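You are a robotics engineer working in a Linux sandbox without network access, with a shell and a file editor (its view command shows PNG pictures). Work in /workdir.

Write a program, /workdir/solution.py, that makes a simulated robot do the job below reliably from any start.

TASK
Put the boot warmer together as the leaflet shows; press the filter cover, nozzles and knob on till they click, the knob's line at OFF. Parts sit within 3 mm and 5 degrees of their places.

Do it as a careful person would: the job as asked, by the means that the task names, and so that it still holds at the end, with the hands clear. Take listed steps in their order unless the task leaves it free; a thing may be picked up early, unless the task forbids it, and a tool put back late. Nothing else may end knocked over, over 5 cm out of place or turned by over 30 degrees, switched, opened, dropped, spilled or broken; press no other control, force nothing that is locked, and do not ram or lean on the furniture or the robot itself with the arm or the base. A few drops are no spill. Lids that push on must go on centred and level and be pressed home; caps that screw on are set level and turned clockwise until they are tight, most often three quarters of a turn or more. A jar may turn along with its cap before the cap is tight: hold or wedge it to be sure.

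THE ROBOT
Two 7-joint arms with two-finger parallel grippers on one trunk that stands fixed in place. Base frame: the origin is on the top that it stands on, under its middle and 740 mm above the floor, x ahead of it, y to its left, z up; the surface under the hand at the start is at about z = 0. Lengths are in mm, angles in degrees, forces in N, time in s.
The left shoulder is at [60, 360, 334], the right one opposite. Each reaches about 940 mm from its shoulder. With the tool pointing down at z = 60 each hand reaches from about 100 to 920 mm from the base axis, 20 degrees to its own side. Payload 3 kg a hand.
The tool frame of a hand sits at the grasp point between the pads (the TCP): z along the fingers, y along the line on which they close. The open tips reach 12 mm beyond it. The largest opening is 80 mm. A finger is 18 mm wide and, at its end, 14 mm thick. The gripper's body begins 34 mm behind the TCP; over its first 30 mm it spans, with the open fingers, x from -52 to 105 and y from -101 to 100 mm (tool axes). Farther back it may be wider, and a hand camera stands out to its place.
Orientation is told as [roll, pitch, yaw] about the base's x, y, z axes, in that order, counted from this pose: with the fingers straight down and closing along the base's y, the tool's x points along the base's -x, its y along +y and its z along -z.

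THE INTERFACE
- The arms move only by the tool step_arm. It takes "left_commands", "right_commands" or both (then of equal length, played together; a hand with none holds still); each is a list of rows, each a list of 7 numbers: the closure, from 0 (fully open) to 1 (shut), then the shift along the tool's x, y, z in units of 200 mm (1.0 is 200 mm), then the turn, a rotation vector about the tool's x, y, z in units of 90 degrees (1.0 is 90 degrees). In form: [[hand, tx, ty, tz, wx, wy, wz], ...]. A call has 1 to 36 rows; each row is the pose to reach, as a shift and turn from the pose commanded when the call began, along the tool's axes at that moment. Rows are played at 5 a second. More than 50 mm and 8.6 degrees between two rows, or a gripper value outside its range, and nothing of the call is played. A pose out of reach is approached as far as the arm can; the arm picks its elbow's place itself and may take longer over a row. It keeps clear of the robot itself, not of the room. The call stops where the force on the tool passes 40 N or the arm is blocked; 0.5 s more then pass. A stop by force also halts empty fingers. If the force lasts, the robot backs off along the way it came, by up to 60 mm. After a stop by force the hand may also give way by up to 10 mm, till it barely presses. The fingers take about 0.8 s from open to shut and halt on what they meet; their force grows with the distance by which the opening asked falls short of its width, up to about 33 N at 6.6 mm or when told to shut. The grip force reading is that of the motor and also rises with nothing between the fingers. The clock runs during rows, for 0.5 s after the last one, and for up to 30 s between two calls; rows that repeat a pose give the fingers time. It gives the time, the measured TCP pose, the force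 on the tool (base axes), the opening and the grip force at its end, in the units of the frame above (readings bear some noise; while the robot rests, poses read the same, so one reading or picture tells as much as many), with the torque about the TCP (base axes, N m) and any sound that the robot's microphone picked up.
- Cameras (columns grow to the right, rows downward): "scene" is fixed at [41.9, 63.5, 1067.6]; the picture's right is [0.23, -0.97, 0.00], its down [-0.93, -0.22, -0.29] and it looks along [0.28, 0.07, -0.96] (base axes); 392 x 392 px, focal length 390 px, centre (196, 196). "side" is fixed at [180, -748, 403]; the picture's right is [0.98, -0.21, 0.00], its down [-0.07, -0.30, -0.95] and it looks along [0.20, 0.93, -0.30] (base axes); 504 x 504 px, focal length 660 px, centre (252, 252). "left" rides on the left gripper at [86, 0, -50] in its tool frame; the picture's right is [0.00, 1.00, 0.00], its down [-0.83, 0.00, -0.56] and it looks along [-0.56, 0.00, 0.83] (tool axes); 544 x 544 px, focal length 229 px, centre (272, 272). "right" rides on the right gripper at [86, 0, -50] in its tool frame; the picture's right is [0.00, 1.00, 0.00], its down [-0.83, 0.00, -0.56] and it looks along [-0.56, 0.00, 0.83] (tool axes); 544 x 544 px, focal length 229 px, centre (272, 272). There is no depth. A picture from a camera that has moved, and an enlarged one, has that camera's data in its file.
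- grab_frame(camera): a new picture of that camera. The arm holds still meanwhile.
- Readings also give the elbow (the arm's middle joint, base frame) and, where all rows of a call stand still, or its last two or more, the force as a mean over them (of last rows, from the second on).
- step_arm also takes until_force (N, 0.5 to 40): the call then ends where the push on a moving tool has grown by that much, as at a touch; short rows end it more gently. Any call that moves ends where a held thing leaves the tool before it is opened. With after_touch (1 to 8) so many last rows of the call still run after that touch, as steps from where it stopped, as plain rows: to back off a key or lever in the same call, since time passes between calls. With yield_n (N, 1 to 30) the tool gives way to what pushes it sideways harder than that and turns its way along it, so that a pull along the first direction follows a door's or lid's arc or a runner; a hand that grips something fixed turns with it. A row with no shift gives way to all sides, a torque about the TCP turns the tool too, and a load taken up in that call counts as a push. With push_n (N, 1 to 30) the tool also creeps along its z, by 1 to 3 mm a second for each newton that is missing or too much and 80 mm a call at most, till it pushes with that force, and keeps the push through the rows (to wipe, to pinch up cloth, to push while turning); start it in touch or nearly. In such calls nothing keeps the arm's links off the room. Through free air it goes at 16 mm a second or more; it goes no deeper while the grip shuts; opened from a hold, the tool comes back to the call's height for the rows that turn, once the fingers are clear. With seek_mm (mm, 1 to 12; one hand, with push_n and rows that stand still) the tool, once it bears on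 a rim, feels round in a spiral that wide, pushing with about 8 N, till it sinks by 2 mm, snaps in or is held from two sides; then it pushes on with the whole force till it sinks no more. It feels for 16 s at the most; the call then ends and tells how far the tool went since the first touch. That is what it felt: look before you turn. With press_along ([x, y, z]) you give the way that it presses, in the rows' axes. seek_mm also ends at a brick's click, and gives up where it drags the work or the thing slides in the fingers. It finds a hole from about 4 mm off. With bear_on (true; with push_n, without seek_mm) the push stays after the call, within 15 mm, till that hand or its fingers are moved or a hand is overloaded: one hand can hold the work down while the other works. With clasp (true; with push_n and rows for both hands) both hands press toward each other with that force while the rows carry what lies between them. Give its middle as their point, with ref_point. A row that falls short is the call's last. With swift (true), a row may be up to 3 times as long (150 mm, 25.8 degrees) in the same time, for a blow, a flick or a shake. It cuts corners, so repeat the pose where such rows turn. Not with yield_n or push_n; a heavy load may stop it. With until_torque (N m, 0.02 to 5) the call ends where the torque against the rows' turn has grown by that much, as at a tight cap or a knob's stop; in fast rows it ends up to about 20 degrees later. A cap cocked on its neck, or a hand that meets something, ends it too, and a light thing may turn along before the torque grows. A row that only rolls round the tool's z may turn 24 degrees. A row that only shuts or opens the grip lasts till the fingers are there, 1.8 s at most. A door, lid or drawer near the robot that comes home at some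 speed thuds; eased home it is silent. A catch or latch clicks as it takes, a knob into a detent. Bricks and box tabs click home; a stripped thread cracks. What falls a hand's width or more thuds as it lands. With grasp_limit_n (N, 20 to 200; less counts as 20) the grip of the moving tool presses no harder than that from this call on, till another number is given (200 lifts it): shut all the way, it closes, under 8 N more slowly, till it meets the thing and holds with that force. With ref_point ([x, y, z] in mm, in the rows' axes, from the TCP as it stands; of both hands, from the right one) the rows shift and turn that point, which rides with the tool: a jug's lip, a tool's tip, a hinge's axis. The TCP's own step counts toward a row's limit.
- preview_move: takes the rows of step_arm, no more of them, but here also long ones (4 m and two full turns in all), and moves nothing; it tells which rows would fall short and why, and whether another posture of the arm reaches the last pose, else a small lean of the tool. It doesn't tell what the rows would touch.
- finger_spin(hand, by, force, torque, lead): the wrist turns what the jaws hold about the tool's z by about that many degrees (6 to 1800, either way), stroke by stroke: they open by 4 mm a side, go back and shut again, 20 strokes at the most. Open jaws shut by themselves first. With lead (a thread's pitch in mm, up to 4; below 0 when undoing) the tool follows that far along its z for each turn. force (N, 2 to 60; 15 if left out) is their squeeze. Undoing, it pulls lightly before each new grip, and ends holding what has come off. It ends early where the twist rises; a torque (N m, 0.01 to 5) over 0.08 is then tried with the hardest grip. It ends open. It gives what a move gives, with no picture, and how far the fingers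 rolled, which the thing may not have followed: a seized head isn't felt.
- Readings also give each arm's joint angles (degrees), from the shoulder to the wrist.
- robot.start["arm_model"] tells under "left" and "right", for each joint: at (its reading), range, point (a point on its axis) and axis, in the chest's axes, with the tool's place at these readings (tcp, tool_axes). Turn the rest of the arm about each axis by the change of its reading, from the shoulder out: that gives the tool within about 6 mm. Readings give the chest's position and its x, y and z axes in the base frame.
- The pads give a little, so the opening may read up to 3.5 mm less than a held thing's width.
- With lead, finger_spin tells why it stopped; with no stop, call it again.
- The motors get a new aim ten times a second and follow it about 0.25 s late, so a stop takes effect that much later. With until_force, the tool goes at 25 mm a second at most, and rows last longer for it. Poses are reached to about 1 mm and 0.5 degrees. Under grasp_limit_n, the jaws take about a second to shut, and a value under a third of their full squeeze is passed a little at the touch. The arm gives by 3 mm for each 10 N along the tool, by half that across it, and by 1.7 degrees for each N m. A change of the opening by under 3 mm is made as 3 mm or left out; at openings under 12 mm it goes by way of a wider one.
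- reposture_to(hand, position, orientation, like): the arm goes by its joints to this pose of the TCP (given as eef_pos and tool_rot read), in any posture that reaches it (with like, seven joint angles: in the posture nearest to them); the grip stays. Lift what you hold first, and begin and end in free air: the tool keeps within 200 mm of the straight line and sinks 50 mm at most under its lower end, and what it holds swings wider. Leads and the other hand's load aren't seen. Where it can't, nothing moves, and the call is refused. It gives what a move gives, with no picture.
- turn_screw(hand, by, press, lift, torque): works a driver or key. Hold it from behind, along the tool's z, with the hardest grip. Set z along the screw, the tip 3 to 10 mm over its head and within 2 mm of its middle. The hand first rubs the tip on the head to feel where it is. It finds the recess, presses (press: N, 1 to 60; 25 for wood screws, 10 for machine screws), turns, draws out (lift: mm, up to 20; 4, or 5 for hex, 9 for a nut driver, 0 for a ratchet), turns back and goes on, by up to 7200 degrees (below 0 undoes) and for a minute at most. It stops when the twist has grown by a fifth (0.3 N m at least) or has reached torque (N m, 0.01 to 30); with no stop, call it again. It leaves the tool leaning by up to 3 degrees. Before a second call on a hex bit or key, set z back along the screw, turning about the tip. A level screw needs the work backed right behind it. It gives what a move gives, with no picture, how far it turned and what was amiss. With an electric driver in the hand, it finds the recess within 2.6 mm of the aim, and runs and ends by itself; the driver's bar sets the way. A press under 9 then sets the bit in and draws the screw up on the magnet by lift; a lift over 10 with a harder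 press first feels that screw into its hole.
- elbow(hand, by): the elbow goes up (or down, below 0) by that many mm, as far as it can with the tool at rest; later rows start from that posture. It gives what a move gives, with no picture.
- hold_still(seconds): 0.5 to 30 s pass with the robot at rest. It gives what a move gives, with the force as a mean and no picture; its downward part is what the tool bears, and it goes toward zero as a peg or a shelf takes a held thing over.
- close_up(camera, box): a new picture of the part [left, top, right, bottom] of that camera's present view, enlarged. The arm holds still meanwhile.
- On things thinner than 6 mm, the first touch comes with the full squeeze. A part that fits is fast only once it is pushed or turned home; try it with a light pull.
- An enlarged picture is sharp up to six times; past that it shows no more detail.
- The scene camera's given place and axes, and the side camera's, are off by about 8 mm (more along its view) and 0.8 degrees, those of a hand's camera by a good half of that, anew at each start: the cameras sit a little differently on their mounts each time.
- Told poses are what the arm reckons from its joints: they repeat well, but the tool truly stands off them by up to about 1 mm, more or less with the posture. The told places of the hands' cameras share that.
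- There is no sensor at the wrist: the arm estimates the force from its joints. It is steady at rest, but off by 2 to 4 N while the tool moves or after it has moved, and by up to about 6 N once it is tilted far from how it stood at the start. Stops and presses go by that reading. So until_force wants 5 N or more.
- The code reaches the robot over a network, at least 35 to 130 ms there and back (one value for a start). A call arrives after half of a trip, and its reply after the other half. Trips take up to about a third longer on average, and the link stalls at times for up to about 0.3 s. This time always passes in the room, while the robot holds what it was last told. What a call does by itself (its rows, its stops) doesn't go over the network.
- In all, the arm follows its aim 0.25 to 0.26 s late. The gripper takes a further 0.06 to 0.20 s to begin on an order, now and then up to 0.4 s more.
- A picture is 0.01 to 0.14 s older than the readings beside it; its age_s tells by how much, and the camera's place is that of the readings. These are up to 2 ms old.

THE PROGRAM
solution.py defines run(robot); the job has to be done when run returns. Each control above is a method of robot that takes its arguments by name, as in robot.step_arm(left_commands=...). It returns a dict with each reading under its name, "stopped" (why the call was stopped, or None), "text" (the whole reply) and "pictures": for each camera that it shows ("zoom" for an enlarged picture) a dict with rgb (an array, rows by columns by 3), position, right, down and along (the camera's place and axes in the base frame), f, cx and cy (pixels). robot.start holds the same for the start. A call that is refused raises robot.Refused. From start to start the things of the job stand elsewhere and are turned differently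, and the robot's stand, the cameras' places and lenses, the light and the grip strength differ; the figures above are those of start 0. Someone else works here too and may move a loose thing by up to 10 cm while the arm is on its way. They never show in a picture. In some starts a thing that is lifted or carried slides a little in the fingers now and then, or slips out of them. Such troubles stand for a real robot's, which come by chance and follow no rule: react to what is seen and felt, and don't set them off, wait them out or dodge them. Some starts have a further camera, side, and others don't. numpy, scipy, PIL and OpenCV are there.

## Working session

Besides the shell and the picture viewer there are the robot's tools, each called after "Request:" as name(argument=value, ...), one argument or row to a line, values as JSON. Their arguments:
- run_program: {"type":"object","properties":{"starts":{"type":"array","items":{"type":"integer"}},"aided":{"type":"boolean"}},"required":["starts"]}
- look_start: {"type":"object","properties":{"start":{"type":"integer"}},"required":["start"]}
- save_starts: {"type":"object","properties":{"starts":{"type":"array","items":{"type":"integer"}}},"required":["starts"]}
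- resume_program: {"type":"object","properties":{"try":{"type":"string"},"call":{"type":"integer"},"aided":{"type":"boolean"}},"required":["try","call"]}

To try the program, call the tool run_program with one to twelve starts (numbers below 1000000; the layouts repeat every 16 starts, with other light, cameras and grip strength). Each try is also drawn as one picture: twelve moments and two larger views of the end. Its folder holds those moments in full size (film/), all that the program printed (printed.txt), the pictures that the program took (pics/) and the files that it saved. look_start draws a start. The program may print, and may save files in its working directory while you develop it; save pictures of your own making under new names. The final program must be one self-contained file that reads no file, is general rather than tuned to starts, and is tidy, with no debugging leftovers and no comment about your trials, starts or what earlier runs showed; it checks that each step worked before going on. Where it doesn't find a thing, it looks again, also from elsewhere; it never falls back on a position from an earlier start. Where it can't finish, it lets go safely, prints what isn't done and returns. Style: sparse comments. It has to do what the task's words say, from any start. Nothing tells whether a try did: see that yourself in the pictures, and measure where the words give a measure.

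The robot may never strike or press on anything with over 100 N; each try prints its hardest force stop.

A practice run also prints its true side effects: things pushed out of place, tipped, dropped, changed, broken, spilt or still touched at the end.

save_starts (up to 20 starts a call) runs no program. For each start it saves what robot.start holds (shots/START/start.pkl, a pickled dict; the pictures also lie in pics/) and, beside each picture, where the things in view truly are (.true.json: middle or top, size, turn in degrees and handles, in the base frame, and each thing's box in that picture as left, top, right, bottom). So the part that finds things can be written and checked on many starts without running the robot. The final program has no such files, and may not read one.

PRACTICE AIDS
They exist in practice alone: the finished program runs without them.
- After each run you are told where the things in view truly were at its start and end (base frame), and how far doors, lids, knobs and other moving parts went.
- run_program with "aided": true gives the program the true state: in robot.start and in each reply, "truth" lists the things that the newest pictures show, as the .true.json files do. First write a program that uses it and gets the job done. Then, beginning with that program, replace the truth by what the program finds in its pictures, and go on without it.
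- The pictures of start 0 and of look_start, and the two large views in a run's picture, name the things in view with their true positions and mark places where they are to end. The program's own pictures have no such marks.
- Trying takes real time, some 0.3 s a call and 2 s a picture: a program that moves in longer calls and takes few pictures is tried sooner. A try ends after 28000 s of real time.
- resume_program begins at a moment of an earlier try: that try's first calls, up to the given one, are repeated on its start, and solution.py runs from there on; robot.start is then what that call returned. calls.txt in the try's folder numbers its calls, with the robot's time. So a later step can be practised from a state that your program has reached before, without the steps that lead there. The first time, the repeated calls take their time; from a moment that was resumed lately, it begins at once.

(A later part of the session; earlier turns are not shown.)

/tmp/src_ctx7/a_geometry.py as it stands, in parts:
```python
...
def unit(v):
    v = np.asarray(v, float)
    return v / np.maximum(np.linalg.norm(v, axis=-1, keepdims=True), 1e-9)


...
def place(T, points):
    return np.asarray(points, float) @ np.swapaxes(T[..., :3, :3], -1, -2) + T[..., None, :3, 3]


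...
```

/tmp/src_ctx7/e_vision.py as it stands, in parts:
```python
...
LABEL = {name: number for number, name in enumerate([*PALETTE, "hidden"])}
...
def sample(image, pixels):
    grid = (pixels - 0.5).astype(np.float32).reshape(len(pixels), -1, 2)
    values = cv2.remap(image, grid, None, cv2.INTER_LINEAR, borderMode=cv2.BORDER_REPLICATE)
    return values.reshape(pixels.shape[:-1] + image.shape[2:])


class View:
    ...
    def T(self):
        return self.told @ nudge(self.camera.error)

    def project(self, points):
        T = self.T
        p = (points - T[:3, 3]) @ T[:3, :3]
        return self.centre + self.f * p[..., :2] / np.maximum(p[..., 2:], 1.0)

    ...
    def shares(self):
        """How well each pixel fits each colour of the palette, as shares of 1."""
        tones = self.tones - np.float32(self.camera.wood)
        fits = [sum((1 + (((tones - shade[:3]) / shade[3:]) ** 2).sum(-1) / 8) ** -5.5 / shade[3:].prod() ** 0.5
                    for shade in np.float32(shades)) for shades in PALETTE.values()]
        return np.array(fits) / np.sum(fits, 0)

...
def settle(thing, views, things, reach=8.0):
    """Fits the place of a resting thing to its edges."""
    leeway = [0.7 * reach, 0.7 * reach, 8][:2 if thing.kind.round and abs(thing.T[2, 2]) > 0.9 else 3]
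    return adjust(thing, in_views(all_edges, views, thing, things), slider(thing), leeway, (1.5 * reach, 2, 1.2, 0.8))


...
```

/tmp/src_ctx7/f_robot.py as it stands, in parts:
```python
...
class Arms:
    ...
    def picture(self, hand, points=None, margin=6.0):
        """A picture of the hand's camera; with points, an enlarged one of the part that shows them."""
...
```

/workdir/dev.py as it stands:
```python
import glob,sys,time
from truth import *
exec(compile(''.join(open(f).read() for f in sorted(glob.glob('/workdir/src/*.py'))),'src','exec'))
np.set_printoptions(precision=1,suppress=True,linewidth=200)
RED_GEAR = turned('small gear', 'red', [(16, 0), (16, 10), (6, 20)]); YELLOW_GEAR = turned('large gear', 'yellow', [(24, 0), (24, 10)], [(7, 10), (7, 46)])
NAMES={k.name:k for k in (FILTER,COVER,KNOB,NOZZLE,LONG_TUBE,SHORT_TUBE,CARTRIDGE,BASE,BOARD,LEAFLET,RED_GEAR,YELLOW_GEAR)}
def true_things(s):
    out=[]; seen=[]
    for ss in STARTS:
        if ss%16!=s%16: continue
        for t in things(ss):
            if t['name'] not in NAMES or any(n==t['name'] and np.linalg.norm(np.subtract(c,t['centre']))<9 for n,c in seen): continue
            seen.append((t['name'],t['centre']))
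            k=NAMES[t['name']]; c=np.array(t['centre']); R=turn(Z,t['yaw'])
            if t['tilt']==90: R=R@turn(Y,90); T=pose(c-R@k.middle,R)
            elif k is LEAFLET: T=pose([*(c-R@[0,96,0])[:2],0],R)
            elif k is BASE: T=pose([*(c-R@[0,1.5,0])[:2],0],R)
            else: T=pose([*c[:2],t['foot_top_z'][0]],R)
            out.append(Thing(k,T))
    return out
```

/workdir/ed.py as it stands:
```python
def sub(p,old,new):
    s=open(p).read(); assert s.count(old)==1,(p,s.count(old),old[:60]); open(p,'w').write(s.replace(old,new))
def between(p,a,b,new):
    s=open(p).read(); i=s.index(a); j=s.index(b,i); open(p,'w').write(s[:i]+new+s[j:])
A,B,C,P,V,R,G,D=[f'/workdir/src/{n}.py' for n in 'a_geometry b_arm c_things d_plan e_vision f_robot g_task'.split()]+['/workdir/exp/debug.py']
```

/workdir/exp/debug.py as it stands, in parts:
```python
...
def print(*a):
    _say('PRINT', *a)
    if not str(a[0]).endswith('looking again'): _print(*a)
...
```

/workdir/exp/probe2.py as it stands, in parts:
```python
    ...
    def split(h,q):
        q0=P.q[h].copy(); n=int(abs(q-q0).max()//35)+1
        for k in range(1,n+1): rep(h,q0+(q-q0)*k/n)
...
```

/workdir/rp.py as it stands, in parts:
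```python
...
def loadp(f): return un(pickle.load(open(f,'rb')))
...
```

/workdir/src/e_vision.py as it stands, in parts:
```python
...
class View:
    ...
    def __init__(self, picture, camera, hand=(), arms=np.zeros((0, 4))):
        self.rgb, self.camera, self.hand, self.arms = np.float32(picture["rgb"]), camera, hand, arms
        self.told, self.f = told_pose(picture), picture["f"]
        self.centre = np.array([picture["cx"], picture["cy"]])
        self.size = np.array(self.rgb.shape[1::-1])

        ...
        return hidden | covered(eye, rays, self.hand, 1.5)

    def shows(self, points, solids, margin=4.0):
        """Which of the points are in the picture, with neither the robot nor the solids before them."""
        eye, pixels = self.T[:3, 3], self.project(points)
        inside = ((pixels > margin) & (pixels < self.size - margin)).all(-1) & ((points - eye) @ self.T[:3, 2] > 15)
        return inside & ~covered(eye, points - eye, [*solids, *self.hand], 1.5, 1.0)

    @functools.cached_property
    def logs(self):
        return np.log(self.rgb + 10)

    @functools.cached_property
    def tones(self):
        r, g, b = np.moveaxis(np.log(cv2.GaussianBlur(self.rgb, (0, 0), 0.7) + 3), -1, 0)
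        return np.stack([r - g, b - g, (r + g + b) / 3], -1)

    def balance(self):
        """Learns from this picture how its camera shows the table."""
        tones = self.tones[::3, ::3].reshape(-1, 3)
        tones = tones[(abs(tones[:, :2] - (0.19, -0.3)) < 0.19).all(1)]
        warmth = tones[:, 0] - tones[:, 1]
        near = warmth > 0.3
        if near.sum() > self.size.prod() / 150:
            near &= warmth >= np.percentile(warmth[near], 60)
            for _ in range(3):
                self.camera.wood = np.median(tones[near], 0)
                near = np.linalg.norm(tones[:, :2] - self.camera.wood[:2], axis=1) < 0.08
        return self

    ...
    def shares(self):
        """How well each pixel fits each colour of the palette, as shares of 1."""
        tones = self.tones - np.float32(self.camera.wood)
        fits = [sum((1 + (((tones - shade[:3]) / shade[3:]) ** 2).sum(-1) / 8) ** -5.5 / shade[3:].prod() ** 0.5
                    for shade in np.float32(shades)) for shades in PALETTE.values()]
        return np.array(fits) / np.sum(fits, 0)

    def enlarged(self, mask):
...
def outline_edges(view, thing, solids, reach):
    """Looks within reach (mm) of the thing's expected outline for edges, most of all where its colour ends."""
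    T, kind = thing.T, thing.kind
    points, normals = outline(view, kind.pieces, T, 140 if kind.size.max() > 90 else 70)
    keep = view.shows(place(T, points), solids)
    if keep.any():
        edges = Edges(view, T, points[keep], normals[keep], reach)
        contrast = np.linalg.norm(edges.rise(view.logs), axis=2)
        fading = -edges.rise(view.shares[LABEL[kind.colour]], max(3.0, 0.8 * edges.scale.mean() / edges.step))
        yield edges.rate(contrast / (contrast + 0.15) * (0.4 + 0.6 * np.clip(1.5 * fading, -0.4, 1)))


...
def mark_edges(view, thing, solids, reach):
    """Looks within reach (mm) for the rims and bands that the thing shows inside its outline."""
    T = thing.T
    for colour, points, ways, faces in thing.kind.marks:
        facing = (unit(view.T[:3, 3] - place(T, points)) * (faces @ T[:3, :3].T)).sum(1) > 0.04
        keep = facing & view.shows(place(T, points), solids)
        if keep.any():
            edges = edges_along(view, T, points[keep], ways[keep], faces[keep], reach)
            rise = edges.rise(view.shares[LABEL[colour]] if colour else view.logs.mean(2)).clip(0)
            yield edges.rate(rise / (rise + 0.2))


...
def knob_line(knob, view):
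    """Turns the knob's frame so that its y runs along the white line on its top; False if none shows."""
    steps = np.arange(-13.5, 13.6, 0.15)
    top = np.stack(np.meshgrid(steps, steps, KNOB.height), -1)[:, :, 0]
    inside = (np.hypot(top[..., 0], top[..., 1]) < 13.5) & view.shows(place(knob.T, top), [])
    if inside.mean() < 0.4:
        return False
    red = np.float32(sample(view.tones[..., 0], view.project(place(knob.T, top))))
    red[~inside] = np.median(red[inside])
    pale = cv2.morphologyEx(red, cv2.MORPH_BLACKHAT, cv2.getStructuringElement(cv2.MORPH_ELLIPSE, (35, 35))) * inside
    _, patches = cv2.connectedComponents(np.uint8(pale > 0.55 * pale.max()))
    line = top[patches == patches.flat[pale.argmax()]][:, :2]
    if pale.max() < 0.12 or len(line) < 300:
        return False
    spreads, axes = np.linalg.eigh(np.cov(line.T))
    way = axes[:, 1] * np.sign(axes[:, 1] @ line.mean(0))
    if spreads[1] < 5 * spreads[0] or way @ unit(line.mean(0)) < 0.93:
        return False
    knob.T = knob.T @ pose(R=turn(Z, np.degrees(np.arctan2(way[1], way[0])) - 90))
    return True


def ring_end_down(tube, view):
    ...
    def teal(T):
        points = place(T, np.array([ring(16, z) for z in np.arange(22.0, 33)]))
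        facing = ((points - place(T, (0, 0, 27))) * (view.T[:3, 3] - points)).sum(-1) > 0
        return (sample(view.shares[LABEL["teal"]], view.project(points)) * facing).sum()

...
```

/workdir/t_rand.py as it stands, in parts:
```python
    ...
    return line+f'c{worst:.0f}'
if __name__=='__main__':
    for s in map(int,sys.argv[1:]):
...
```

```bash
cd /workdir && cat rp.py; ls -la runs/037_start58/printed.txt runs/037_start58/debug.txt runs/037_start58/calls.txt runs/037_start58/film.png runs/037_start58/v070*  runs/037_start57/stock*.pkl --time-style=full-iso; free -m; dmesg 2>/dev/null | tail -5; cat /sys/fs/cgroup/memory.max /sys/fs/cgroup/memory.events /sys/fs/cgroup/memory.peak 2>/dev/null
```

```text
from dev import *
import pickle
def un(x):
    if isinstance(x,dict) and 'view' in x:
        cam=Camera(); cam.error=x['error']; cam.wood=x['wood']; T=x['told']
        return View(dict(rgb=cv2.imdecode(x['view'],1),position=T[:3,3],right=T[:3,0],down=T[:3,1],along=T[:3,2],f=x['f'],cx=x['centre'][0],cy=x['centre'][1]),cam,un(x['hand']),x['arms'])
    if isinstance(x,dict) and 'solid' in x: return Solid(*x['solid'])
    if isinstance(x,dict) and 'thing' in x:
        t=Thing(NAMES.get(x['thing'],COLLAR),x['T']); t.fitted=x['fitted']; return t
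    if isinstance(x,(list,tuple)): return [un(y) for y in x]
    return x
def loadp(f): return un(pickle.load(open(f,'rb')))
def planner(f):
    things,unseen,bare,q,home,shunned,kind,seat=loadp(f)
    P=Planner(pickle.load(open('/workdir/shots/0/start.pkl','rb'))); P.things,P.unseen,P.bare_table,P.q,P.home=things,unseen,bare,q,home
    P.base=[t for t in things if t.kind is BASE][0]
    step=[s for s in leaflet_steps() if s.kind.name==kind and np.linalg.norm((P.base.T@s.seat-seat)[:3,3])<5][0]
    return P,step,seat
def overlay(view,things,name):
    im=np.ascontiguousarray(np.clip(255*(view.rgb/255)**0.75,0,255).astype(np.uint8))
    for th in things:
        pts=outline(view,th.kind.pieces,th.T,70)[0]
        if th.kind is BASE: pts=np.vstack([pts,base_rims()[1]])
        for u in view.project(place(th.T,pts)):
            if abs(u).max()<3000: cv2.circle(im,tuple(((u-.5)*16).astype(int).tolist()),12,(255,255,0),-1,cv2.LINE_AA,4)
    cv2.imwrite(name,im[...,::-1])
def topview(P,name,extra=()):
    im=np.full((900,800,3),255,np.uint8); c=P.base.T[1,3]
    px=lambda p: np.stack([400-(p[...,1]-c)*0.9,800-p[...,0]*0.9],-1)
    for s,col in [(s,(200,200,200)) for s in P.fixtures if s is not TABLE]+[(s,(0,0,255)) for s in P.unseen]+[(s,(0,120,0)) for t in P.things for s in t.solids]+[(s,(255,0,0)) for s in extra]:
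        pts=np.vstack([ring(s.half[0],z,24) for z in (-s.half[2],s.half[2])])@s.R.T+s.centre if s.round else place(s.T,corners(s.low,s.high))
        cv2.polylines(im,[cv2.convexHull(np.int32(px(pts)))],True,col,1); cv2.putText(im,str(int(pts[:,2].max())),tuple(np.int32(px(s.centre)).tolist()),0,.35,col)
    for p in px(P.bare_table): cv2.circle(im,tuple(np.int32(p).tolist()),1,(150,200,255),-1)
    cv2.imwrite(name,im)
-rw-r--r-- 1 agent agent 1265725 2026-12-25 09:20:20.551549509 +0000 runs/037_start57/stock061.pkl
-rw-r--r-- 1 agent agent 1248902 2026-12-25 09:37:46.066440691 +0000 runs/037_start57/stock481.pkl
-rw-r--r-- 1 agent agent    1523 1970-01-01 00:00:00.000000000 +0000 runs/037_start58/calls.txt
-rw-r--r-- 1 agent agent     475 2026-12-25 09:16:43.751613301 +0000 runs/037_start58/debug.txt
-rw-r--r-- 1 agent agent 1260180 1970-01-01 00:00:00.000000000 +0000 runs/037_start58/film.png
-rw-r--r-- 1 agent agent       0 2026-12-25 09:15:05.484603138 +0000 runs/037_start58/printed.txt
-rw-r--r-- 1 agent agent   67764 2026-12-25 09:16:43.750664401 +0000 runs/037_start58/v070_knob_line_knob.jpg
-rw-r--r-- 1 agent agent  126883 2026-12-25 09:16:43.751613301 +0000 runs/037_start58/v070_knob_line_knob.pkl
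-rw-r--r-- 1 agent agent   67858 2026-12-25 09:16:43.642293678 +0000 runs/037_start58/v070_settle_knob.jpg
-rw-r--r-- 1 agent agent  128697 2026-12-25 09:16:43.643189918 +0000 runs/037_start58/v070_settle_knob.pkl
               total        used        free      shared  buff/cache   available
Mem:            3984         385        3209          13         636        3599
Swap:              0           0           0
```

```bash
cd /workdir && export OMP_NUM_THREADS=1 && cat > /tmp/e1.py <<'EOF'
import sys; sys.path.insert(0,'/workdir')
from ed import *
sub(V,'self.rgb, self.camera, self.hand, self.arms = np.float32(picture["rgb"]), camera, hand, arms','self.rgb, self.camera, self.hand, self.arms = np.asarray(picture["rgb"]), camera, hand, arms')
sub(V,'return np.log(self.rgb + 10)','return np.log(np.float32(self.rgb) + 10)')
sub(V,'''    @functools.cached_property
    def tones(self):
        r, g, b = np.moveaxis(np.log(cv2.GaussianBlur(self.rgb, (0, 0), 0.7) + 3), -1, 0)''','''    def tones(self):
        r, g, b = np.moveaxis(np.log(cv2.GaussianBlur(np.float32(self.rgb), (0, 0), 0.7) + 3), -1, 0)''')
sub(V,'tones = self.tones[::3, ::3]','tones = self.tones()[::3, ::3]')
sub(V,'''as shares of 1."""
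        tones = self.tones - np.float32(self.camera.wood)''','''as shares of 255."""
        tones = self.tones() - np.float32(self.camera.wood)''')
sub(V,'''        return np.array(fits) / np.sum(fits, 0)
''','''        total = sum(fits)
        return np.array([np.uint8(255 * fit / total + 0.5) for fit in fits])

    def share(self, colour):
        return self.shares[LABEL[colour]] / np.float32(255)
''')
sub(V,'view.shares[LABEL[kind.colour]]','view.share(kind.colour)')
sub(V,'view.shares[LABEL[colour]]','view.share(colour)')
sub(V,'view.shares[LABEL["teal"]]','view.share("teal")')
sub(V,'view.tones[..., 0]','view.tones()[..., 0]')
EOF
python3 /tmp/e1.py && python3 t_stock.py runs/037_start58/stock061.pkl; grep -n "LINE\|TROUBLE\|== #" runs/037_start62/debug.txt | cut -c1-170 | head -24
```

```text
rss after load 99
  confirm nozzle [381.  82.  21.] 1.97 True 191
  confirm nozzle [350. -24.  21.] 1.97 True 191
  confirm nozzle [455.  88.  21.] 1.96 True 191
  confirm nozzle [471.  15.  21.] 1.96 True 191
  confirm air filter [207. 335.  12.] 1.85 True 191
  confirm charcoal cartridge [121. 229.  21.] 1.72 True 194
  confirm charcoal cartridge [181. 479.  21.] 1.61 True 194
  confirm timer knob [186.  71.  10.] 1.77 True 194
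  confirm long tube [125. 469.  80.] 1.41 True 201
  confirm long tube [161. 541.  80.] 1.25 True 202
  confirm filter cover [213. 170.  14.] 1.75 True 202
  confirm short tube [479. 373.  50.] 1.4 True 202
  confirm short tube [205. 617.  50.] 1.16 True 202
13.0 s; peak MB 203
8:== #59 air filter air filter [189.4 171.1  12. ] FIT right tilt 0 z 28 cost 6 2 s
35:== #85 filter cover filter cover [177.9  28.   14. ] FIT right tilt 0 z 21 cost 5 2 s
60:== #111 charcoal cartridge charcoal cartridge [194.2  97.3  21. ] FIT right tilt 0 z 44 cost 5 2 s
86:== #141 charcoal cartridge charcoal cartridge [481.2 347.5  21. ] FIT right tilt 15 z 44 cost 12 1 s
111:== #172 timer knob timer knob [ 325.2 -149.5   10. ] FIT right tilt 0 z 17 cost 7 2 s
119:TROUBLE #177 the timer knob seems to have been moved
125:== #239 timer knob timer knob [ 377.6 -200.    10. ] FIT left tilt 0 z 23 cost 6 2 s
159:TROUBLE #271 the knob's line is not at OFF
160:    LINE 11.5
163:== #326 timer knob timer knob [353.1 -24.1  74.5] FIT left tilt 0 z 23 cost 6 2 s
194:    LINE 0.7
201:== #361 long tube long tube [467.6 470.6  80. ] FIT left tilt 0 z 144 cost 1 3 s
225:== #387 long tube long tube [233.3 411.1  80. ] FIT right tilt -15 z 144 cost 8 3 s
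235:TROUBLE #402 the long tube has slipped out of the hand
241:== #462 long tube long tube [232.8 411.1  80. ] FIT right tilt -15 z 144 cost 8 2 s
266:== #494 short tube short tube [291.3 488.5  50. ] FIT left tilt 30 z 84 cost 6 6 s
288:== #525 short tube short tube [178.  289.3  50. ] FIT right tilt 45 z 83 cost 15 6 s
312:== #558 nozzle nozzle [ 552.6 -201.6   21. ] FIT right tilt 0 z 26 cost 3 4 s
335:== #583 nozzle nozzle [ 292.  -222.8   21. ] FIT left tilt 0 z 26 cost 4 3 s
360:== #613 nozzle nozzle [194.9 -76.5  21. ] FIT left tilt 0 z 26 cost 3 3 s
382:== #637 nozzle nozzle [ 467.8 -126.    21. ] FIT right tilt -15 z 25 cost 8 3 s
```

```bash
cd /workdir && sed -n 125,200p runs/037_start62/debug.txt | cut -c1-210
```

```text
== #239 timer knob timer knob [ 377.6 -200.    10. ] FIT left tilt 0 z 23 cost 6 2 s
  #243 t401.1 step l  [118.2 311.1 863.5] F [ 0.5 -1.3  1.7] gap 43.9 0.0   
  #247 t408.3 step l  [ 377.4 -200.2   78.3] F [2.  0.2 1.4] gap 43.9 0.1   
    @248 settle_base warmer base -> [398.6 106.2   0. ] by [0. 0. 0.] [0. 0. 0.] [0.0, 0.0]
    @248 settle nozzle -> [ 289.5 -223.2    0. ] by [-2.4 -0.3  0. ] [0. 0. 0.] [0.92, 101.0]
    @248 settle nozzle -> [ 552.5 -201.7    0. ] by [0. 0. 0.] [0. 0. 0.] [0.0, 0.0]
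    @248 settle nozzle -> [ 465.2 -126.5    0. ] by [-2.6 -0.3  0. ] [0. 0. 0.] [0.95, 76.0]
    @248 settle timer knob -> [ 376.3 -200.7    0. ] by [-1.3 -0.7  0. ] [0. 0. 0.] [0.94, 70.0]
    @249 settle timer knob -> [ 376.5 -200.5    0. ] by [-1.1 -0.6  0. ] [0. 0. 0.] [1.0, 70.0]
    @249 knob_line timer knob -> [ 376.5 -200.5    0. ] by [0. 0. 0.] [0.  0.  0.1] 1.0
  #250 t410.9 step l  [ 376.3 -199.9   67.9] F [1.5 1.9 0.3] gap 43.9 0.0   
  #251 t413.7 step l {'until_force': 10} [ 377.  -200.8   22.6] F [ 0.3  1.  -0.3] gap 43.9 0.1   
  #252 t415.5 step l {'grasp_limit_n': 200} [ 377.  -200.8   22.7] F [ 0.3  1.2 -0.1] gap 28.9 35.0   
  #253 t417.4 step l  [ 377.3 -200.6   77.6] F [-0.6  2.1  0.3] gap 28.9 35.1   
    @254 settle_held timer knob -> [ 375.9 -200.7   55.4] by [-1.   0.1  0.5] [ 0. -0.  0.] 1.0
    @254 knob_line timer knob -> [ 375.9 -200.7   55.4] by [0. 0. 0.] [0. 0. 0.] 0.0
    @258 settle_held timer knob -> [355.  -24.3  98.3] by [ 1.8  0.1 -3.9] [-0. -0.  0.] 0.84
    @258 knob_line timer knob -> [355.  -24.3  98.3] by [0. 0. 0.] [ 0.  -0.  -9.4] 1.0
    @260 settle_held timer knob -> [353.6 -23.9 101.8] by [ 0.1  0.1 -0.2] [ 0.  0. -0.] 0.96
    @260 knob_line timer knob -> [353.6 -23.9 101.8] by [0. 0. 0.] [0. 0. 0.] 0.0
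  #261 t427.3 step l  [351.  -23.4 120.3] F [2.3 0.8 2.1] gap 27.9 35.1   
    @262 settle_base warmer base -> [399.4 104.5   0. ] by [ 0.9 -1.7  0. ] [ 0.   0.  -0.1] [0.86, 244.0]
  #263 t429.5 step l  [351.8 -25.  109.6] F [ 0.9 -0.2  1. ] gap 27.9 34.3   
    @265 settle_held timer knob -> [354.1 -25.9  83.5] by [-0.   0.   0.2] [-0. -0.  0.] 0.96
    @265 knob_line timer knob -> [354.1 -25.9  83.5] by [0. 0. 0.] [0. 0. 0.] 0.0
    @265 settle_base warmer base -> [399.7 104.2   0. ] by [ 0.3 -0.3  0. ] [0. 0. 0.] [0.82, 186.0]
  #266 t432.2 step l  [352.1 -24.9 103.9] F [1.6 0.3 0.7] gap 27.9 34.9   
  #267 t434.4 step l {'until_force': 8} [352.4 -25.8  91.2] F [1.1 1.3 4.3] gap 27.5 34.5 touch  
    @268 settle_held timer knob -> [354.  -26.7  64.8] by [-0.7 -0.  -0.4] [ 0.  0. -0.] 1.0
    @268 knob_line timer knob -> [354.  -26.7  64.8] by [0. 0. 0.] [0. 0. 4.] 1.0
  #269 t437.1 step l  [352.  -25.5  90.9] F [-0.3  2.4  1.5] gap 44.5 0.1   
  #270 t438.7 step l  [352.2 -25.8 129.8] F [ 0.3  1.3 -1.3] gap 44.5 0.2   
    stays timer knob [-0.7 -0.4  0.7] [1.0, 70.0] in hand 1.8
    @271 knob_line timer knob -> [353.7 -26.5  63.7] by [0. 0. 0.] [ 0.   0.  11.5] 1.0
TROUBLE #271 the knob's line is not at OFF
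    LINE 11.5
PRINT the knob's line is not at OFF; looking again
STOCK #326 base(399,106,43) knob(353,-24,75) leaf(593,116,132) boar(378,381,8) nozz(552,-202,21) nozz(292,-223,21) nozz(195,-77,21) nozz(468,-126,21) long(468,471,80) long(233,411,80) shor(178,289,50) shor(291,
== #326 timer knob timer knob [353.1 -24.1  74.5] FIT left tilt 0 z 23 cost 6 2 s
  #331 t548.6 step l  [118.7 311.2 863.5] F [ 1.9 -0.5  1.4] gap 44.5 0.2   
  #335 t555.2 step l  [352.7 -23.5 142. ] F [2.9 0.2 2. ] gap 44.5 0.0   
    @336 settle_base warmer base -> [398.2 104.3   0. ] by [-0.5 -1.9  0. ] [ 0.  0. -0.] [0.8, 305.0]
    @336 settle timer knob -> [352.3 -26.   64.5] by [-0.8 -1.9  0. ] [0. 0. 0.] [0.93, 70.0]
    @336 settle nozzle -> [194.5 -78.1   0. ] by [-0.5 -1.6  0. ] [0. 0. 0.] [0.93, 97.0]
    @336 settle nozzle -> [ 467.5 -129.1    0. ] by [-0.2 -3.1  0. ] [0. 0. 0.] [1.0, 11.0]
    @337 settle timer knob -> [352.2 -26.   64.5] by [-0.9 -1.9  0. ] [0. 0. 0.] [0.99, 70.0]
    @337 knob_line timer knob -> [352.2 -26.   64.5] by [0. 0. 0.] [ 0.   0.  11.6] 1.0
  #338 t559.1 step l  [352.2 -25.9 132.7] F [ 2.6 -1.9  1.5] gap 44.5 0.0   
  #339 t561.9 step l {'until_force': 10} [352.5 -26.   87.5] F [0.3 0.8 0.7] gap 44.5 0.1   
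  #340 t564.0 step l {'grasp_limit_n': 200} [352.8 -25.9  87.7] F [1.  1.4 1. ] gap 27.9 35.2   
  #341 t565.8 step l  [352.2 -26.2 142.1] F [1.9 0.2 0. ] gap 27.9 34.1   
    @342 settle_held timer knob -> [352.4 -27.4 118.5] by [ 0.3 -1.3 -0.4] [ 0.1  0.  -0. ] 1.0
    @342 knob_line timer knob -> [352.4 -27.4 118.5] by [0. 0. 0.] [-0.   0.  -1.3] 1.0
    @344 settle_held timer knob -> [353.9 -24.  102. ] by [ 0.1 -0.1 -0.5] [ 0.1  0.  -0. ] 1.0
    @344 knob_line timer knob -> [353.9 -24.  102. ] by [0. 0. 0.] [-0.  0. -0.] 1.0
  #345 t570.2 step l  [353.  -22.7 117.1] F [-0.4 -1.   1.7] gap 27.9 34.6   
    @346 settle_base warmer base -> [398.5 104.2   0. ] by [-0.2 -2.  -0. ] [ 0.   0.  -0.1] [0.79, 264.0]
  #347 t572.1 step l  [353.3 -25.  107.3] F [2.7 0.5 1.1] gap 27.9 34.2   
    @349 settle_held timer knob -> [353.3 -26.2  83.6] by [-0.1 -0.   0.3] [ 0.  0. -0.] 1.0
    @349 knob_line timer knob -> [353.3 -26.2  83.6] by [0. 0. 0.] [-0.  0. -0.] 1.0
    @349 settle_base warmer base -> [398.5 104.1   0. ] by [-0.  -0.1  0. ] [0. 0. 0.] [0.76, 228.0]
  #350 t575.2 step l  [353.  -24.8 102. ] F [1.5 0.5 1.6] gap 27.9 34.4   
  #351 t577.3 step l {'until_force': 8} [352.9 -25.4  89.9] F [-0.4 -0.5  0.6] gap 27.9 34.2 touch  
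    @352 settle_held timer knob -> [352.8 -26.6  66.1] by [-0.1  0.2 -0.1] [ 0.  0. -0.] 1.0
    @352 knob_line timer knob -> [352.8 -26.6  66.1] by [0. 0. 0.] [0.  0.  0.3] 1.0
  #353 t579.4 step l  [352.8 -25.4  89.9] F [-0.4  0.4  0.8] gap 43.9 0.0   
  #354 t581.0 step l  [352.6 -24.7 128.8] F [-0.3 -0.9  1.2] gap 43.9 0.0   
    stays timer knob [-0.3 -0.4  0.8] [1.0, 66.0] in hand 3.1
    @355 knob_line timer knob -> [352.7 -26.6  63.8] by [0. 0. 0.] [0.  0.  0.7] 1.0
    LINE 0.7
  #356 t584.2 step l  [352.7 -24.7 128.8] F [-0.1 -0.9  1.1] gap 5.8 0.0   
  #357 t585.5 step l  [353.3 -27.6 107.7] F [ 0.1 -0.1  1.5] gap 5.8 0.1   
  #358 t587.7 step l {'until_force': 8} [354.  -27.3  96.4] F [1.  2.6 2.2] gap 5.8 0.3 touch  
  #359 t590.2 step l {'push_n': 29} [354.3 -27.4  94.8] F [-6.7  7.2 29.3] gap 5.4 0.0  HEARD snap 
  #360 t594.7 step l  [353.8 -27.9  94.8] F [-8.7  7.  30.2] gap 5.4 0.1   
  #361 t596.3 step l  [353.8 -26.3 119.8] F [ 2.5  2.2 -0.1] gap 5.8 0.0   
```

```bash
cd /workdir && for f in $(grep -l "slipped out" runs/03[3-7]_*/debug.txt); do echo "--- $f"; grep -B4 "TROUBLE.*slipped out" $f | cut -c1-150 | grep -v "^--"; done 2>/dev/null | head -90
```

```text
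--- runs/034_start33/debug.txt
    @155 settle long tube -> [271.5 323.5   0. ] by [-0.4 -0.9  0. ] [0. 0. 0.] [0.92, 274.0]
  #156 t236.9 step r  [272.2 323.4 189.5] F [-1.7  1.  -1. ] gap 46.2 0.0   
  #157 t239.6 step r {'until_force': 10} [272.7 323.5 143. ] F [-1.1  2.7 -0.7] gap 46.2 0.1   
  #158 t241.2 step r {'grasp_limit_n': 200} [272.9 323.8 143.3] F [-1.5  3.2  0.3] gap 31.5 31.9   
TROUBLE #159 the long tube has slipped out of the hand
--- runs/034_start39/debug.txt
  #174 t256.3 step l {'until_force': 10} [251.4 426.5  41.8] F [ 0.8 -0.2  3. ] gap 32.3 0.0   
  #175 t257.8 step l {'grasp_limit_n': 200} [251.3 426.6  41.8] F [0.9 0.  3.1] gap 17.5 26.0   
  #176 t259.4 step l  [251.  426.6  97. ] F [ 1.3 -0.1  0.2] gap 17.5 26.1   
    @177 settle_held charcoal cartridge -> [248.4 422.7  54.6] by [-0.6  0.8 -0.7] [ 0.1 -0.  -0. ] 0.95
TROUBLE #178 the charcoal cartridge has slipped out of the hand
--- runs/035_start39/debug.txt
    @136 settle charcoal cartridge -> [480.4 205.5   0. ] by [0.1 0.1 0. ] [ 0.   0.  -0.6] [0.71, 70.0]
  #137 t189.2 step r  [481.2 205.5  79.7] F [-0.1 -0.6  1.4] gap 53.6 0.1   
  #138 t191.7 step r {'until_force': 10} [481.4 205.8  35.2] F [-1.5 -0.8  1.7] gap 53.6 0.1   
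  #139 t193.1 step r {'grasp_limit_n': 200} [481.5 206.   35.5] F [-0.7 -0.6  2. ] gap 39.9 25.9   
TROUBLE #140 the charcoal cartridge has slipped out of the hand
    @351 settle long tube -> [ 520.2 -240.9    0. ] by [-0.3 -0.5  0. ] [0. 0. 0.] [0.94, 276.0]
  #352 t489.0 step r  [ 520.4 -239.9  189.1] F [-0.2 -1.1  1.5] gap 45.6 0.1   
  #353 t491.6 step r {'until_force': 10} [ 520.  -241.2  143.4] F [-0.2  0.   1.7] gap 45.6 0.1   
  #354 t493.1 step r {'grasp_limit_n': 200} [ 520.1 -241.3  143.5] F [-0.3  0.1  1.6] gap 31.5 26.0   
TROUBLE #355 the long tube has slipped out of the hand
--- runs/035_start42/debug.txt
    @401 settle short tube -> [603.2 -59.8   0. ] by [ 2.6 -0.2  0. ] [0. 0. 0.] [0.96, 276.0]
  #402 t613.0 step r  [603.5 -60.3 128.8] F [-0.8  2.   1.4] gap 46.1 0.0   
  #403 t615.5 step r {'until_force': 10} [602.8 -59.8  83.9] F [ 2.   0.7 -0.5] gap 46.1 0.1   
  #404 t617.0 step r {'grasp_limit_n': 200} [603.2 -60.1  83.9] F [1.3 0.4 0.1] gap 31.1 34.2   
TROUBLE #405 the short tube has slipped out of the hand
--- runs/035_start54/debug.txt
    @320 settle short tube -> [407.2 648.    0. ] by [1.  0.9 0. ] [0. 0. 0.] [0.97, 269.0]
  #321 t453.1 step l  [407.4 648.1 129.4] F [-0.7  1.2 -2.3] gap 46.2 0.1   
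  #322 t455.7 step l {'until_force': 10} [407.3 648.1  84.2] F [-1.3 -0.4 -1.3] gap 46.2 0.0   
  #323 t457.3 step l {'grasp_limit_n': 200} [407.3 648.1  84.1] F [-1.3 -0.4 -1.3] gap 31.3 34.9   
TROUBLE #324 the short tube has slipped out of the hand
--- runs/037_start59/debug.txt
    @214 settle charcoal cartridge -> [267.2 473.8   0. ] by [-0.  -0.9  0. ] [ 0.  0. -4.] [0.93, 70.0]
  #215 t362.9 step l  [270.1 476.6  88.4] F [-0.7  0.   0.6] gap 32.1 0.0   
  #216 t365.7 step l {'until_force': 10} [269.5 476.6  42.4] F [-0.6 -0.2 -0.2] gap 32.1 0.0   
  #217 t367.3 step l {'grasp_limit_n': 200} [269.4 476.6  42.4] F [-0.2  0.5 -0.4] gap 17.0 43.8   
TROUBLE #218 the charcoal cartridge has slipped out of the hand
--- runs/037_start62/debug.txt
    @398 settle long tube -> [232.8 412.2   0. ] by [-0.5  1.1  0. ] [0. 0. 0.] [0.93, 276.0]
  #399 t672.7 step r  [232.6 412.7 188.5] F [ 1.4 -0.8 -0.6] gap 44.2 0.0   
  #400 t675.5 step r {'until_force': 10} [233.7 410.9 143.9] F [ 0.  -0.1  0.4] gap 44.2 0.1   
  #401 t677.3 step r {'grasp_limit_n': 200} [233.3 411.5 144.1] F [ 0.8 -0.5  0.1] gap 31.3 35.2   
TROUBLE #402 the long tube has slipped out of the hand
--- runs/037_start63/debug.txt
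  #160 t266.4 step l {'until_force': 10} [568.6 339.7  34.7] F [ 0.8 -1.8 -0.4] gap 54.1 0.2   
  #161 t268.7 step l {'grasp_limit_n': 200} [568.6 339.7  34.8] F [ 0.6 -1.6 -0.2] gap 39.6 29.4   
  #162 t270.6 step l  [568.3 339.4  90.3] F [-1.2 -0.4 -0.9] gap 39.6 29.1   
    @163 settle_held charcoal cartridge -> [569.1 338.8  55.6] by [0.4 0.3 0.1] [-0. -0.  0.] 1.0
TROUBLE #164 the charcoal cartridge has slipped out of the hand
```

```bash
cd /workdir && ls runs/037_start63/pics | sed -n 1,400p | grep -n zoom | head -24 | tr '\n' ' '; ls runs/037_start63/*.jpg | grep -i "cart\|nozz\|cove" | head -30 | tr '\n' ' '; cat tile.py
```

```text
19:030_zoom.json 20:030_zoom.png 23:036_zoom.json 24:036_zoom.png 33:058_zoom.json 34:058_zoom.png 37:065_zoom.json 38:065_zoom.png 39:070_zoom.json 40:070_zoom.png 43:080_zoom.json 44:080_zoom.png 45:087_zoom.json 46:087_zoom.png 47:092_zoom.json 48:092_zoom.png 51:096_zoom.json 52:096_zoom.png 55:101_zoom.json 56:101_zoom.png 57:104_zoom.json 58:104_zoom.png 61:112_zoom.json 62:112_zoom.png runs/037_start63/v065_settle_cart.jpg runs/037_start63/v065_settle_cove.jpg runs/037_start63/v092_settle_cart.jpg runs/037_start63/v092_settle_cove.jpg runs/037_start63/v092_settle_nozz.jpg runs/037_start63/v093_settle_cove.jpg runs/037_start63/v098_settle_held_cove.jpg runs/037_start63/v102_settle_held_cove.jpg runs/037_start63/v107_settle_held_cove.jpg runs/037_start63/v120_settle_cart.jpg runs/037_start63/v121_settle_cart.jpg runs/037_start63/v126_settle_held_cart.jpg runs/037_start63/v132_settle_held_cart.jpg runs/037_start63/v137_settle_held_cart.jpg runs/037_start63/v141_settle_held_cart.jpg runs/037_start63/v157_settle_cart.jpg runs/037_start63/v158_settle_cart.jpg runs/037_start63/v163_settle_held_cart.jpg runs/037_start63/v226_settle_cart.jpg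 runs/037_start63/v227_settle_cart.jpg runs/037_start63/v232_settle_held_cart.jpg runs/037_start63/v238_settle_held_cart.jpg runs/037_start63/v243_settle_held_cart.jpg runs/037_start63/v247_settle_held_cart.jpg runs/037_start63/v255_settle_nozz.jpg runs/037_start63/v407_settle_nozz.jpg runs/037_start63/v408_settle_nozz.jpg runs/037_start63/v413_settle_held_nozz.jpg runs/037_start63/v416_settle_held_nozz.jpg runs/037_start63/v421_settle_held_nozz.jpg import sys,cv2,numpy as np
# tile.py out cols size files...
out,cols,size=sys.argv[1],int(sys.argv[2]),int(sys.argv[3])
ims=[]
for f in sys.argv[4:]:
    im=cv2.imread(f)
    h,w=im.shape[:2]; s=size/max(h,w)
    im=cv2.resize(im,(int(round(w*s)),int(round(h*s))),interpolation=cv2.INTER_AREA if s<1 else cv2.INTER_CUBIC)
    c=np.zeros((size,size,3),np.uint8); c[:im.shape[0],:im.shape[1]]=im
    cv2.putText(c,f.split('/')[-1][:-4],(4,14),0,0.45,(0,255,255),1)
    ims.append(c)
while len(ims)%cols: ims.append(np.zeros_like(ims[0]))
cv2.imwrite(out,np.vstack([np.hstack(ims[i:i+cols]) for i in range(0,len(ims),cols)]))
```

```bash
cd /workdir && d=runs/037_start63/pics; python3 tile.py /tmp/t.png 3 440 $d/121_zoom.png $d/126_zoom.png $d/158_zoom.png $d/163_zoom.png $d/227_zoom.png $d/408_zoom.png
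```

```text
[ WARN:0@0.008] global loadsave.cpp:275 findDecoder imread_('runs/037_start63/pics/121_zoom.png'): can't open/read file: check file path/integrity
Traceback (most recent call last):
  File "/workdir/tile.py", line 7, in <module>
    h,w=im.shape[:2]; s=size/max(h,w)
        ^^^^^^^^
AttributeError: 'NoneType' object has no attribute 'shape'
```

View /tmp/t.png

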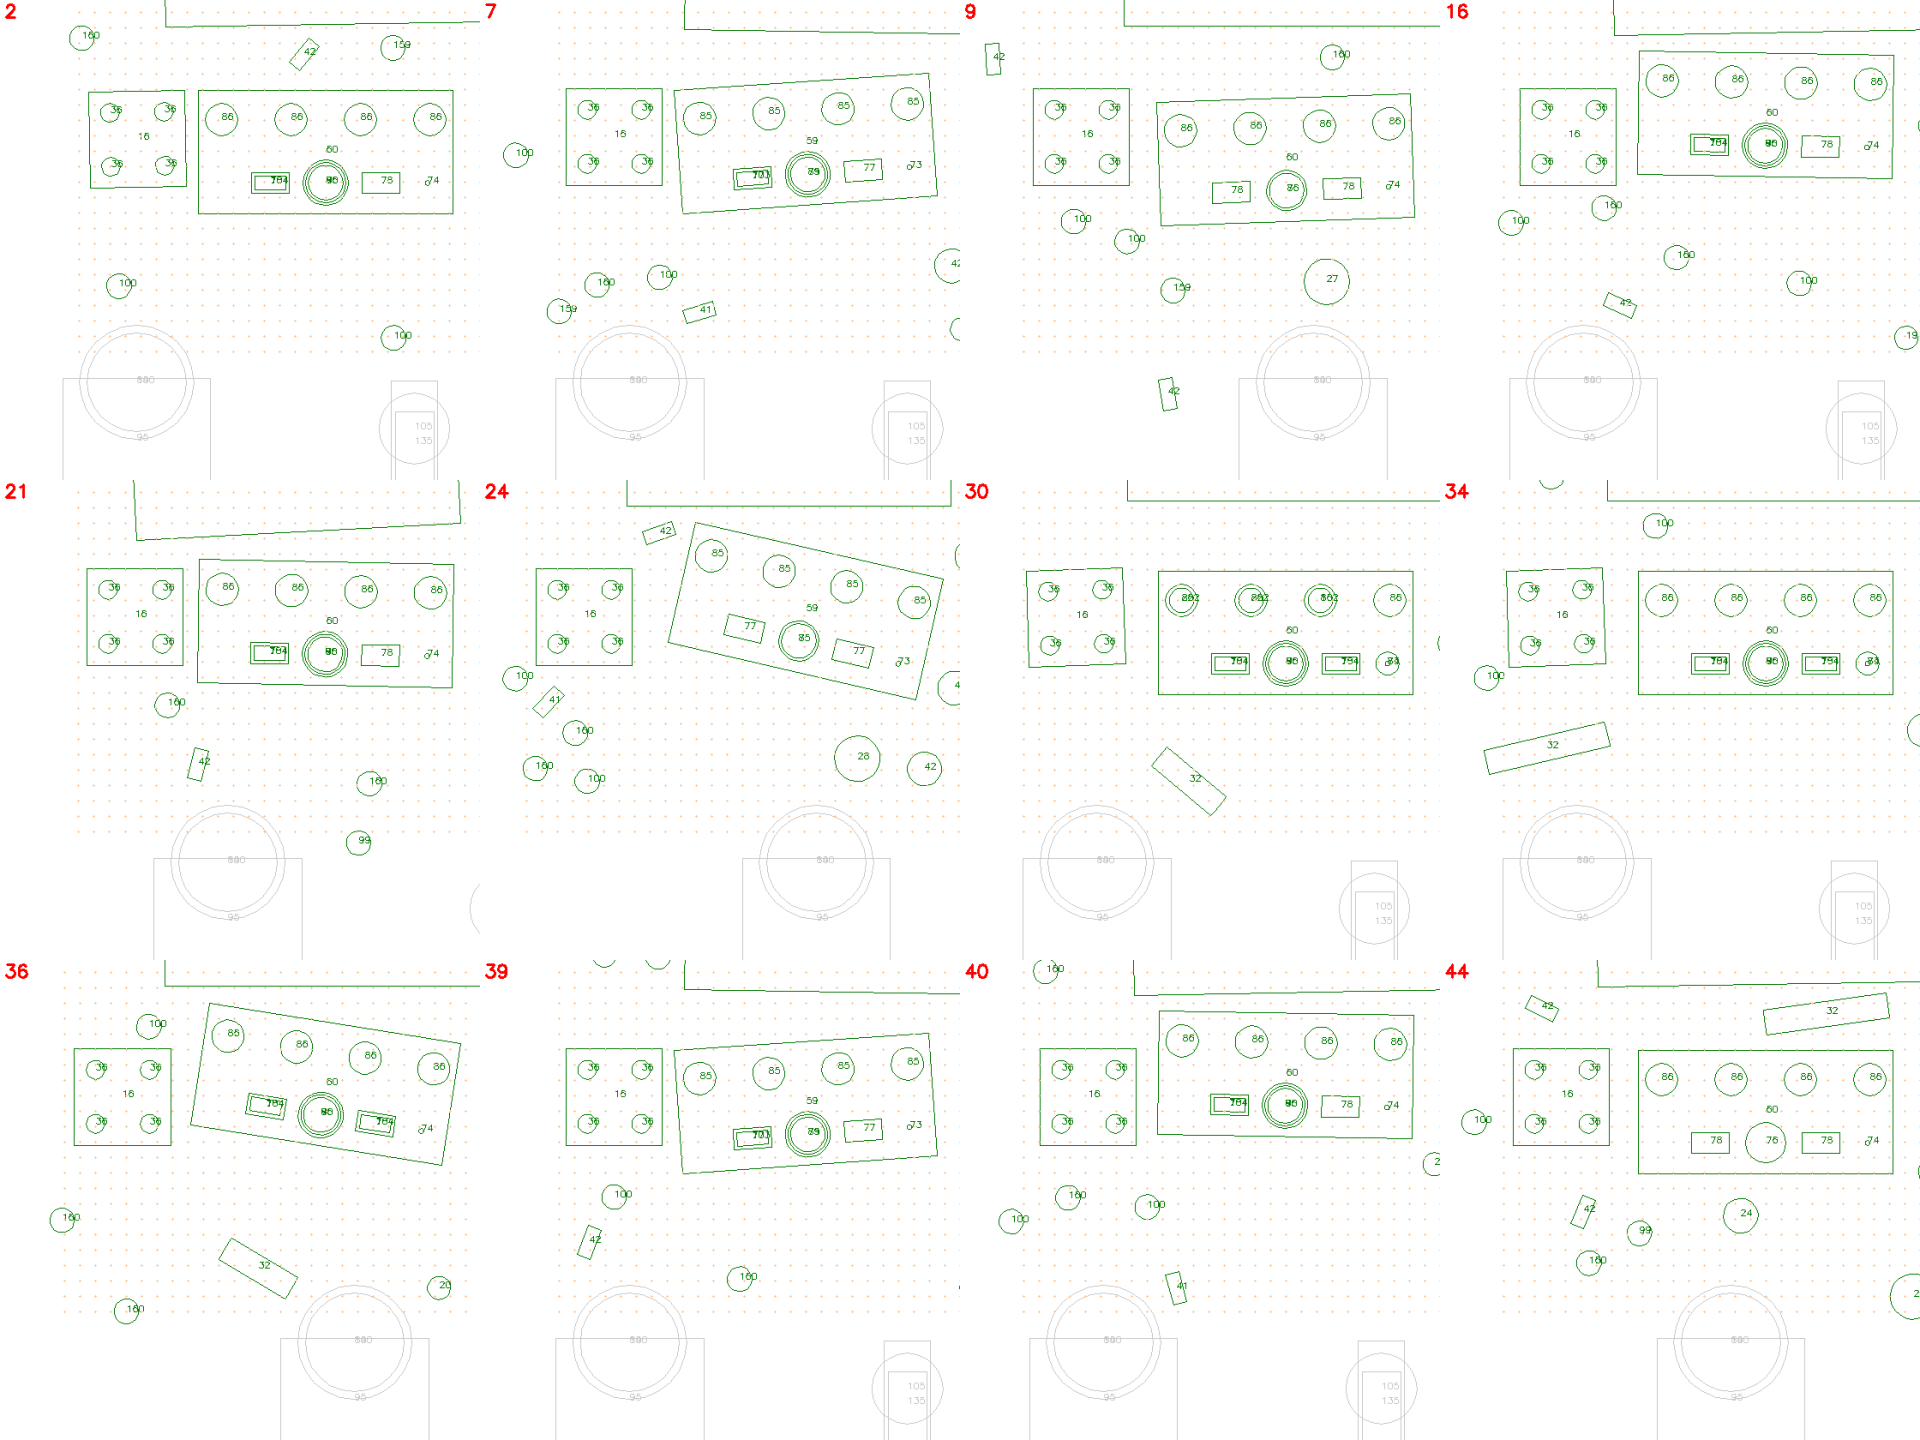

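```bash
cd /workdir && d=runs/037_start63; python3 tile.py /tmp/t2.png 3 400 $d/v121_settle_cart.jpg $d/v126_settle_held_cart.jpg $d/v158_settle_cart.jpg $d/v163_settle_held_cart.jpg $d/v227_settle_cart.jpg $d/v408_settle_nozz.jpg
```

```text
(no output)
```

View /tmp/t2.png

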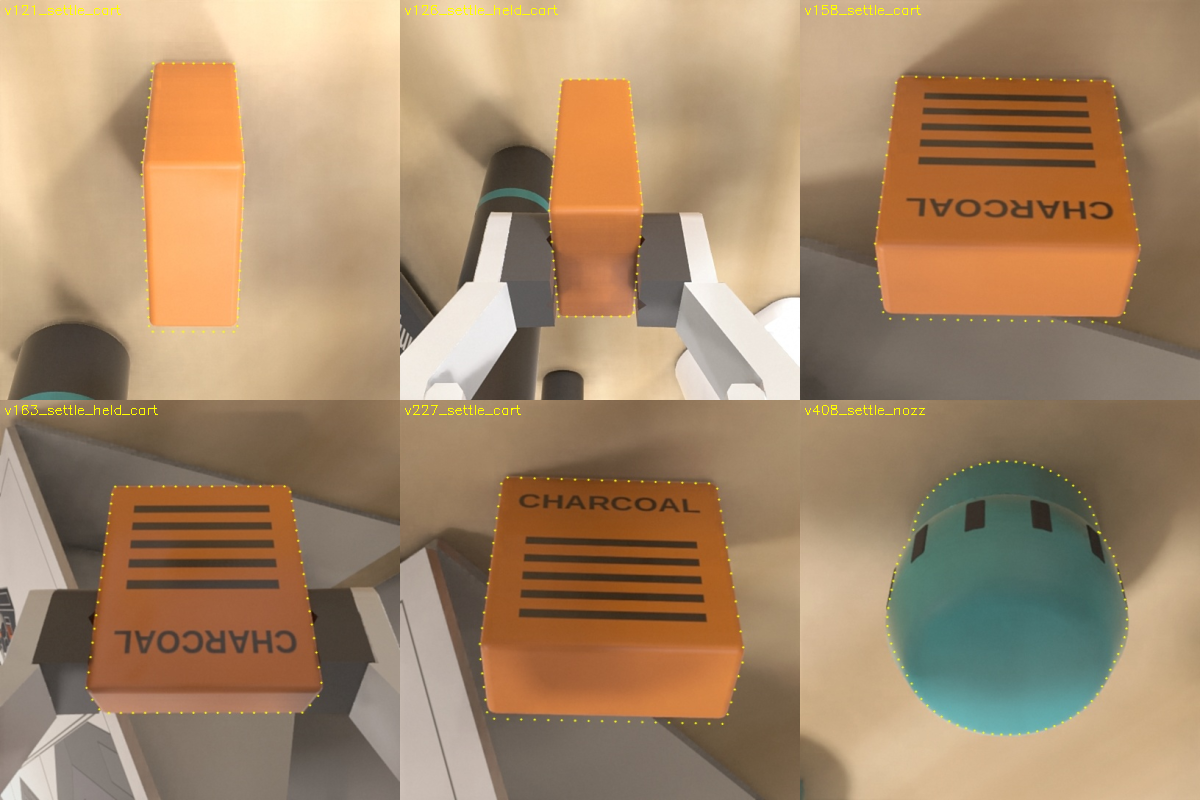

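```bash
cd /workdir && export OMP_NUM_THREADS=1 && sed -n '/^== #15[0-9]/,/^== #25/p' runs/037_start63/debug.txt | cut -c1-200 | grep -v "settle \(long\|short\|nozz\|timer\)" | head -42; cat > t_face.py <<'EOF'
from rp import *
import glob
def face(view,T,side,s=4):
    xs=np.arange(-20,20,1/s)*(-side); zs=np.arange(42,0,-1/s)
    pts=np.stack(np.meshgrid(xs,zs),-1); P=np.stack([pts[...,0],0*pts[...,0]+9*side,pts[...,1]],-1)
    return sample(view.rgb,view.project(place(T,P)))
if __name__=='__main__':
  ims=[]
  for f in sorted(glob.glob('runs/03[3-7]_*/v*_settle_cart.pkl')):
    name,th,a,k=loadp(f); view=a[0][0]
    if view.f<500: continue
    settle(th,a[0],a[1]); eye=place(np.linalg.inv(th.T),view.T[:3,3])[0]-(0,0,21)
    c=unit(eye)[1]
    if abs(c)>0.4:
        im=np.ascontiguousarray(face(view,th.T,int(np.sign(c)),3)[...,::-1]); cv2.putText(im,f[5:8]+'_'+f.split('start')[1][:2]+f.split('/')[2][:4]+('+' if c>0 else '-'),(0,10),0,.38,(255,255,255)); ims.append(im)
  print(len(ims)); ims=ims[:40]
  while len(ims)%10: ims.append(0*ims[0])
  cv2.imwrite('/tmp/t3.png',np.vstack([np.hstack(ims[i:i+10]) for i in range(0,len(ims),10)]))
EOF
python3 t_face.py
```

```text
16
```

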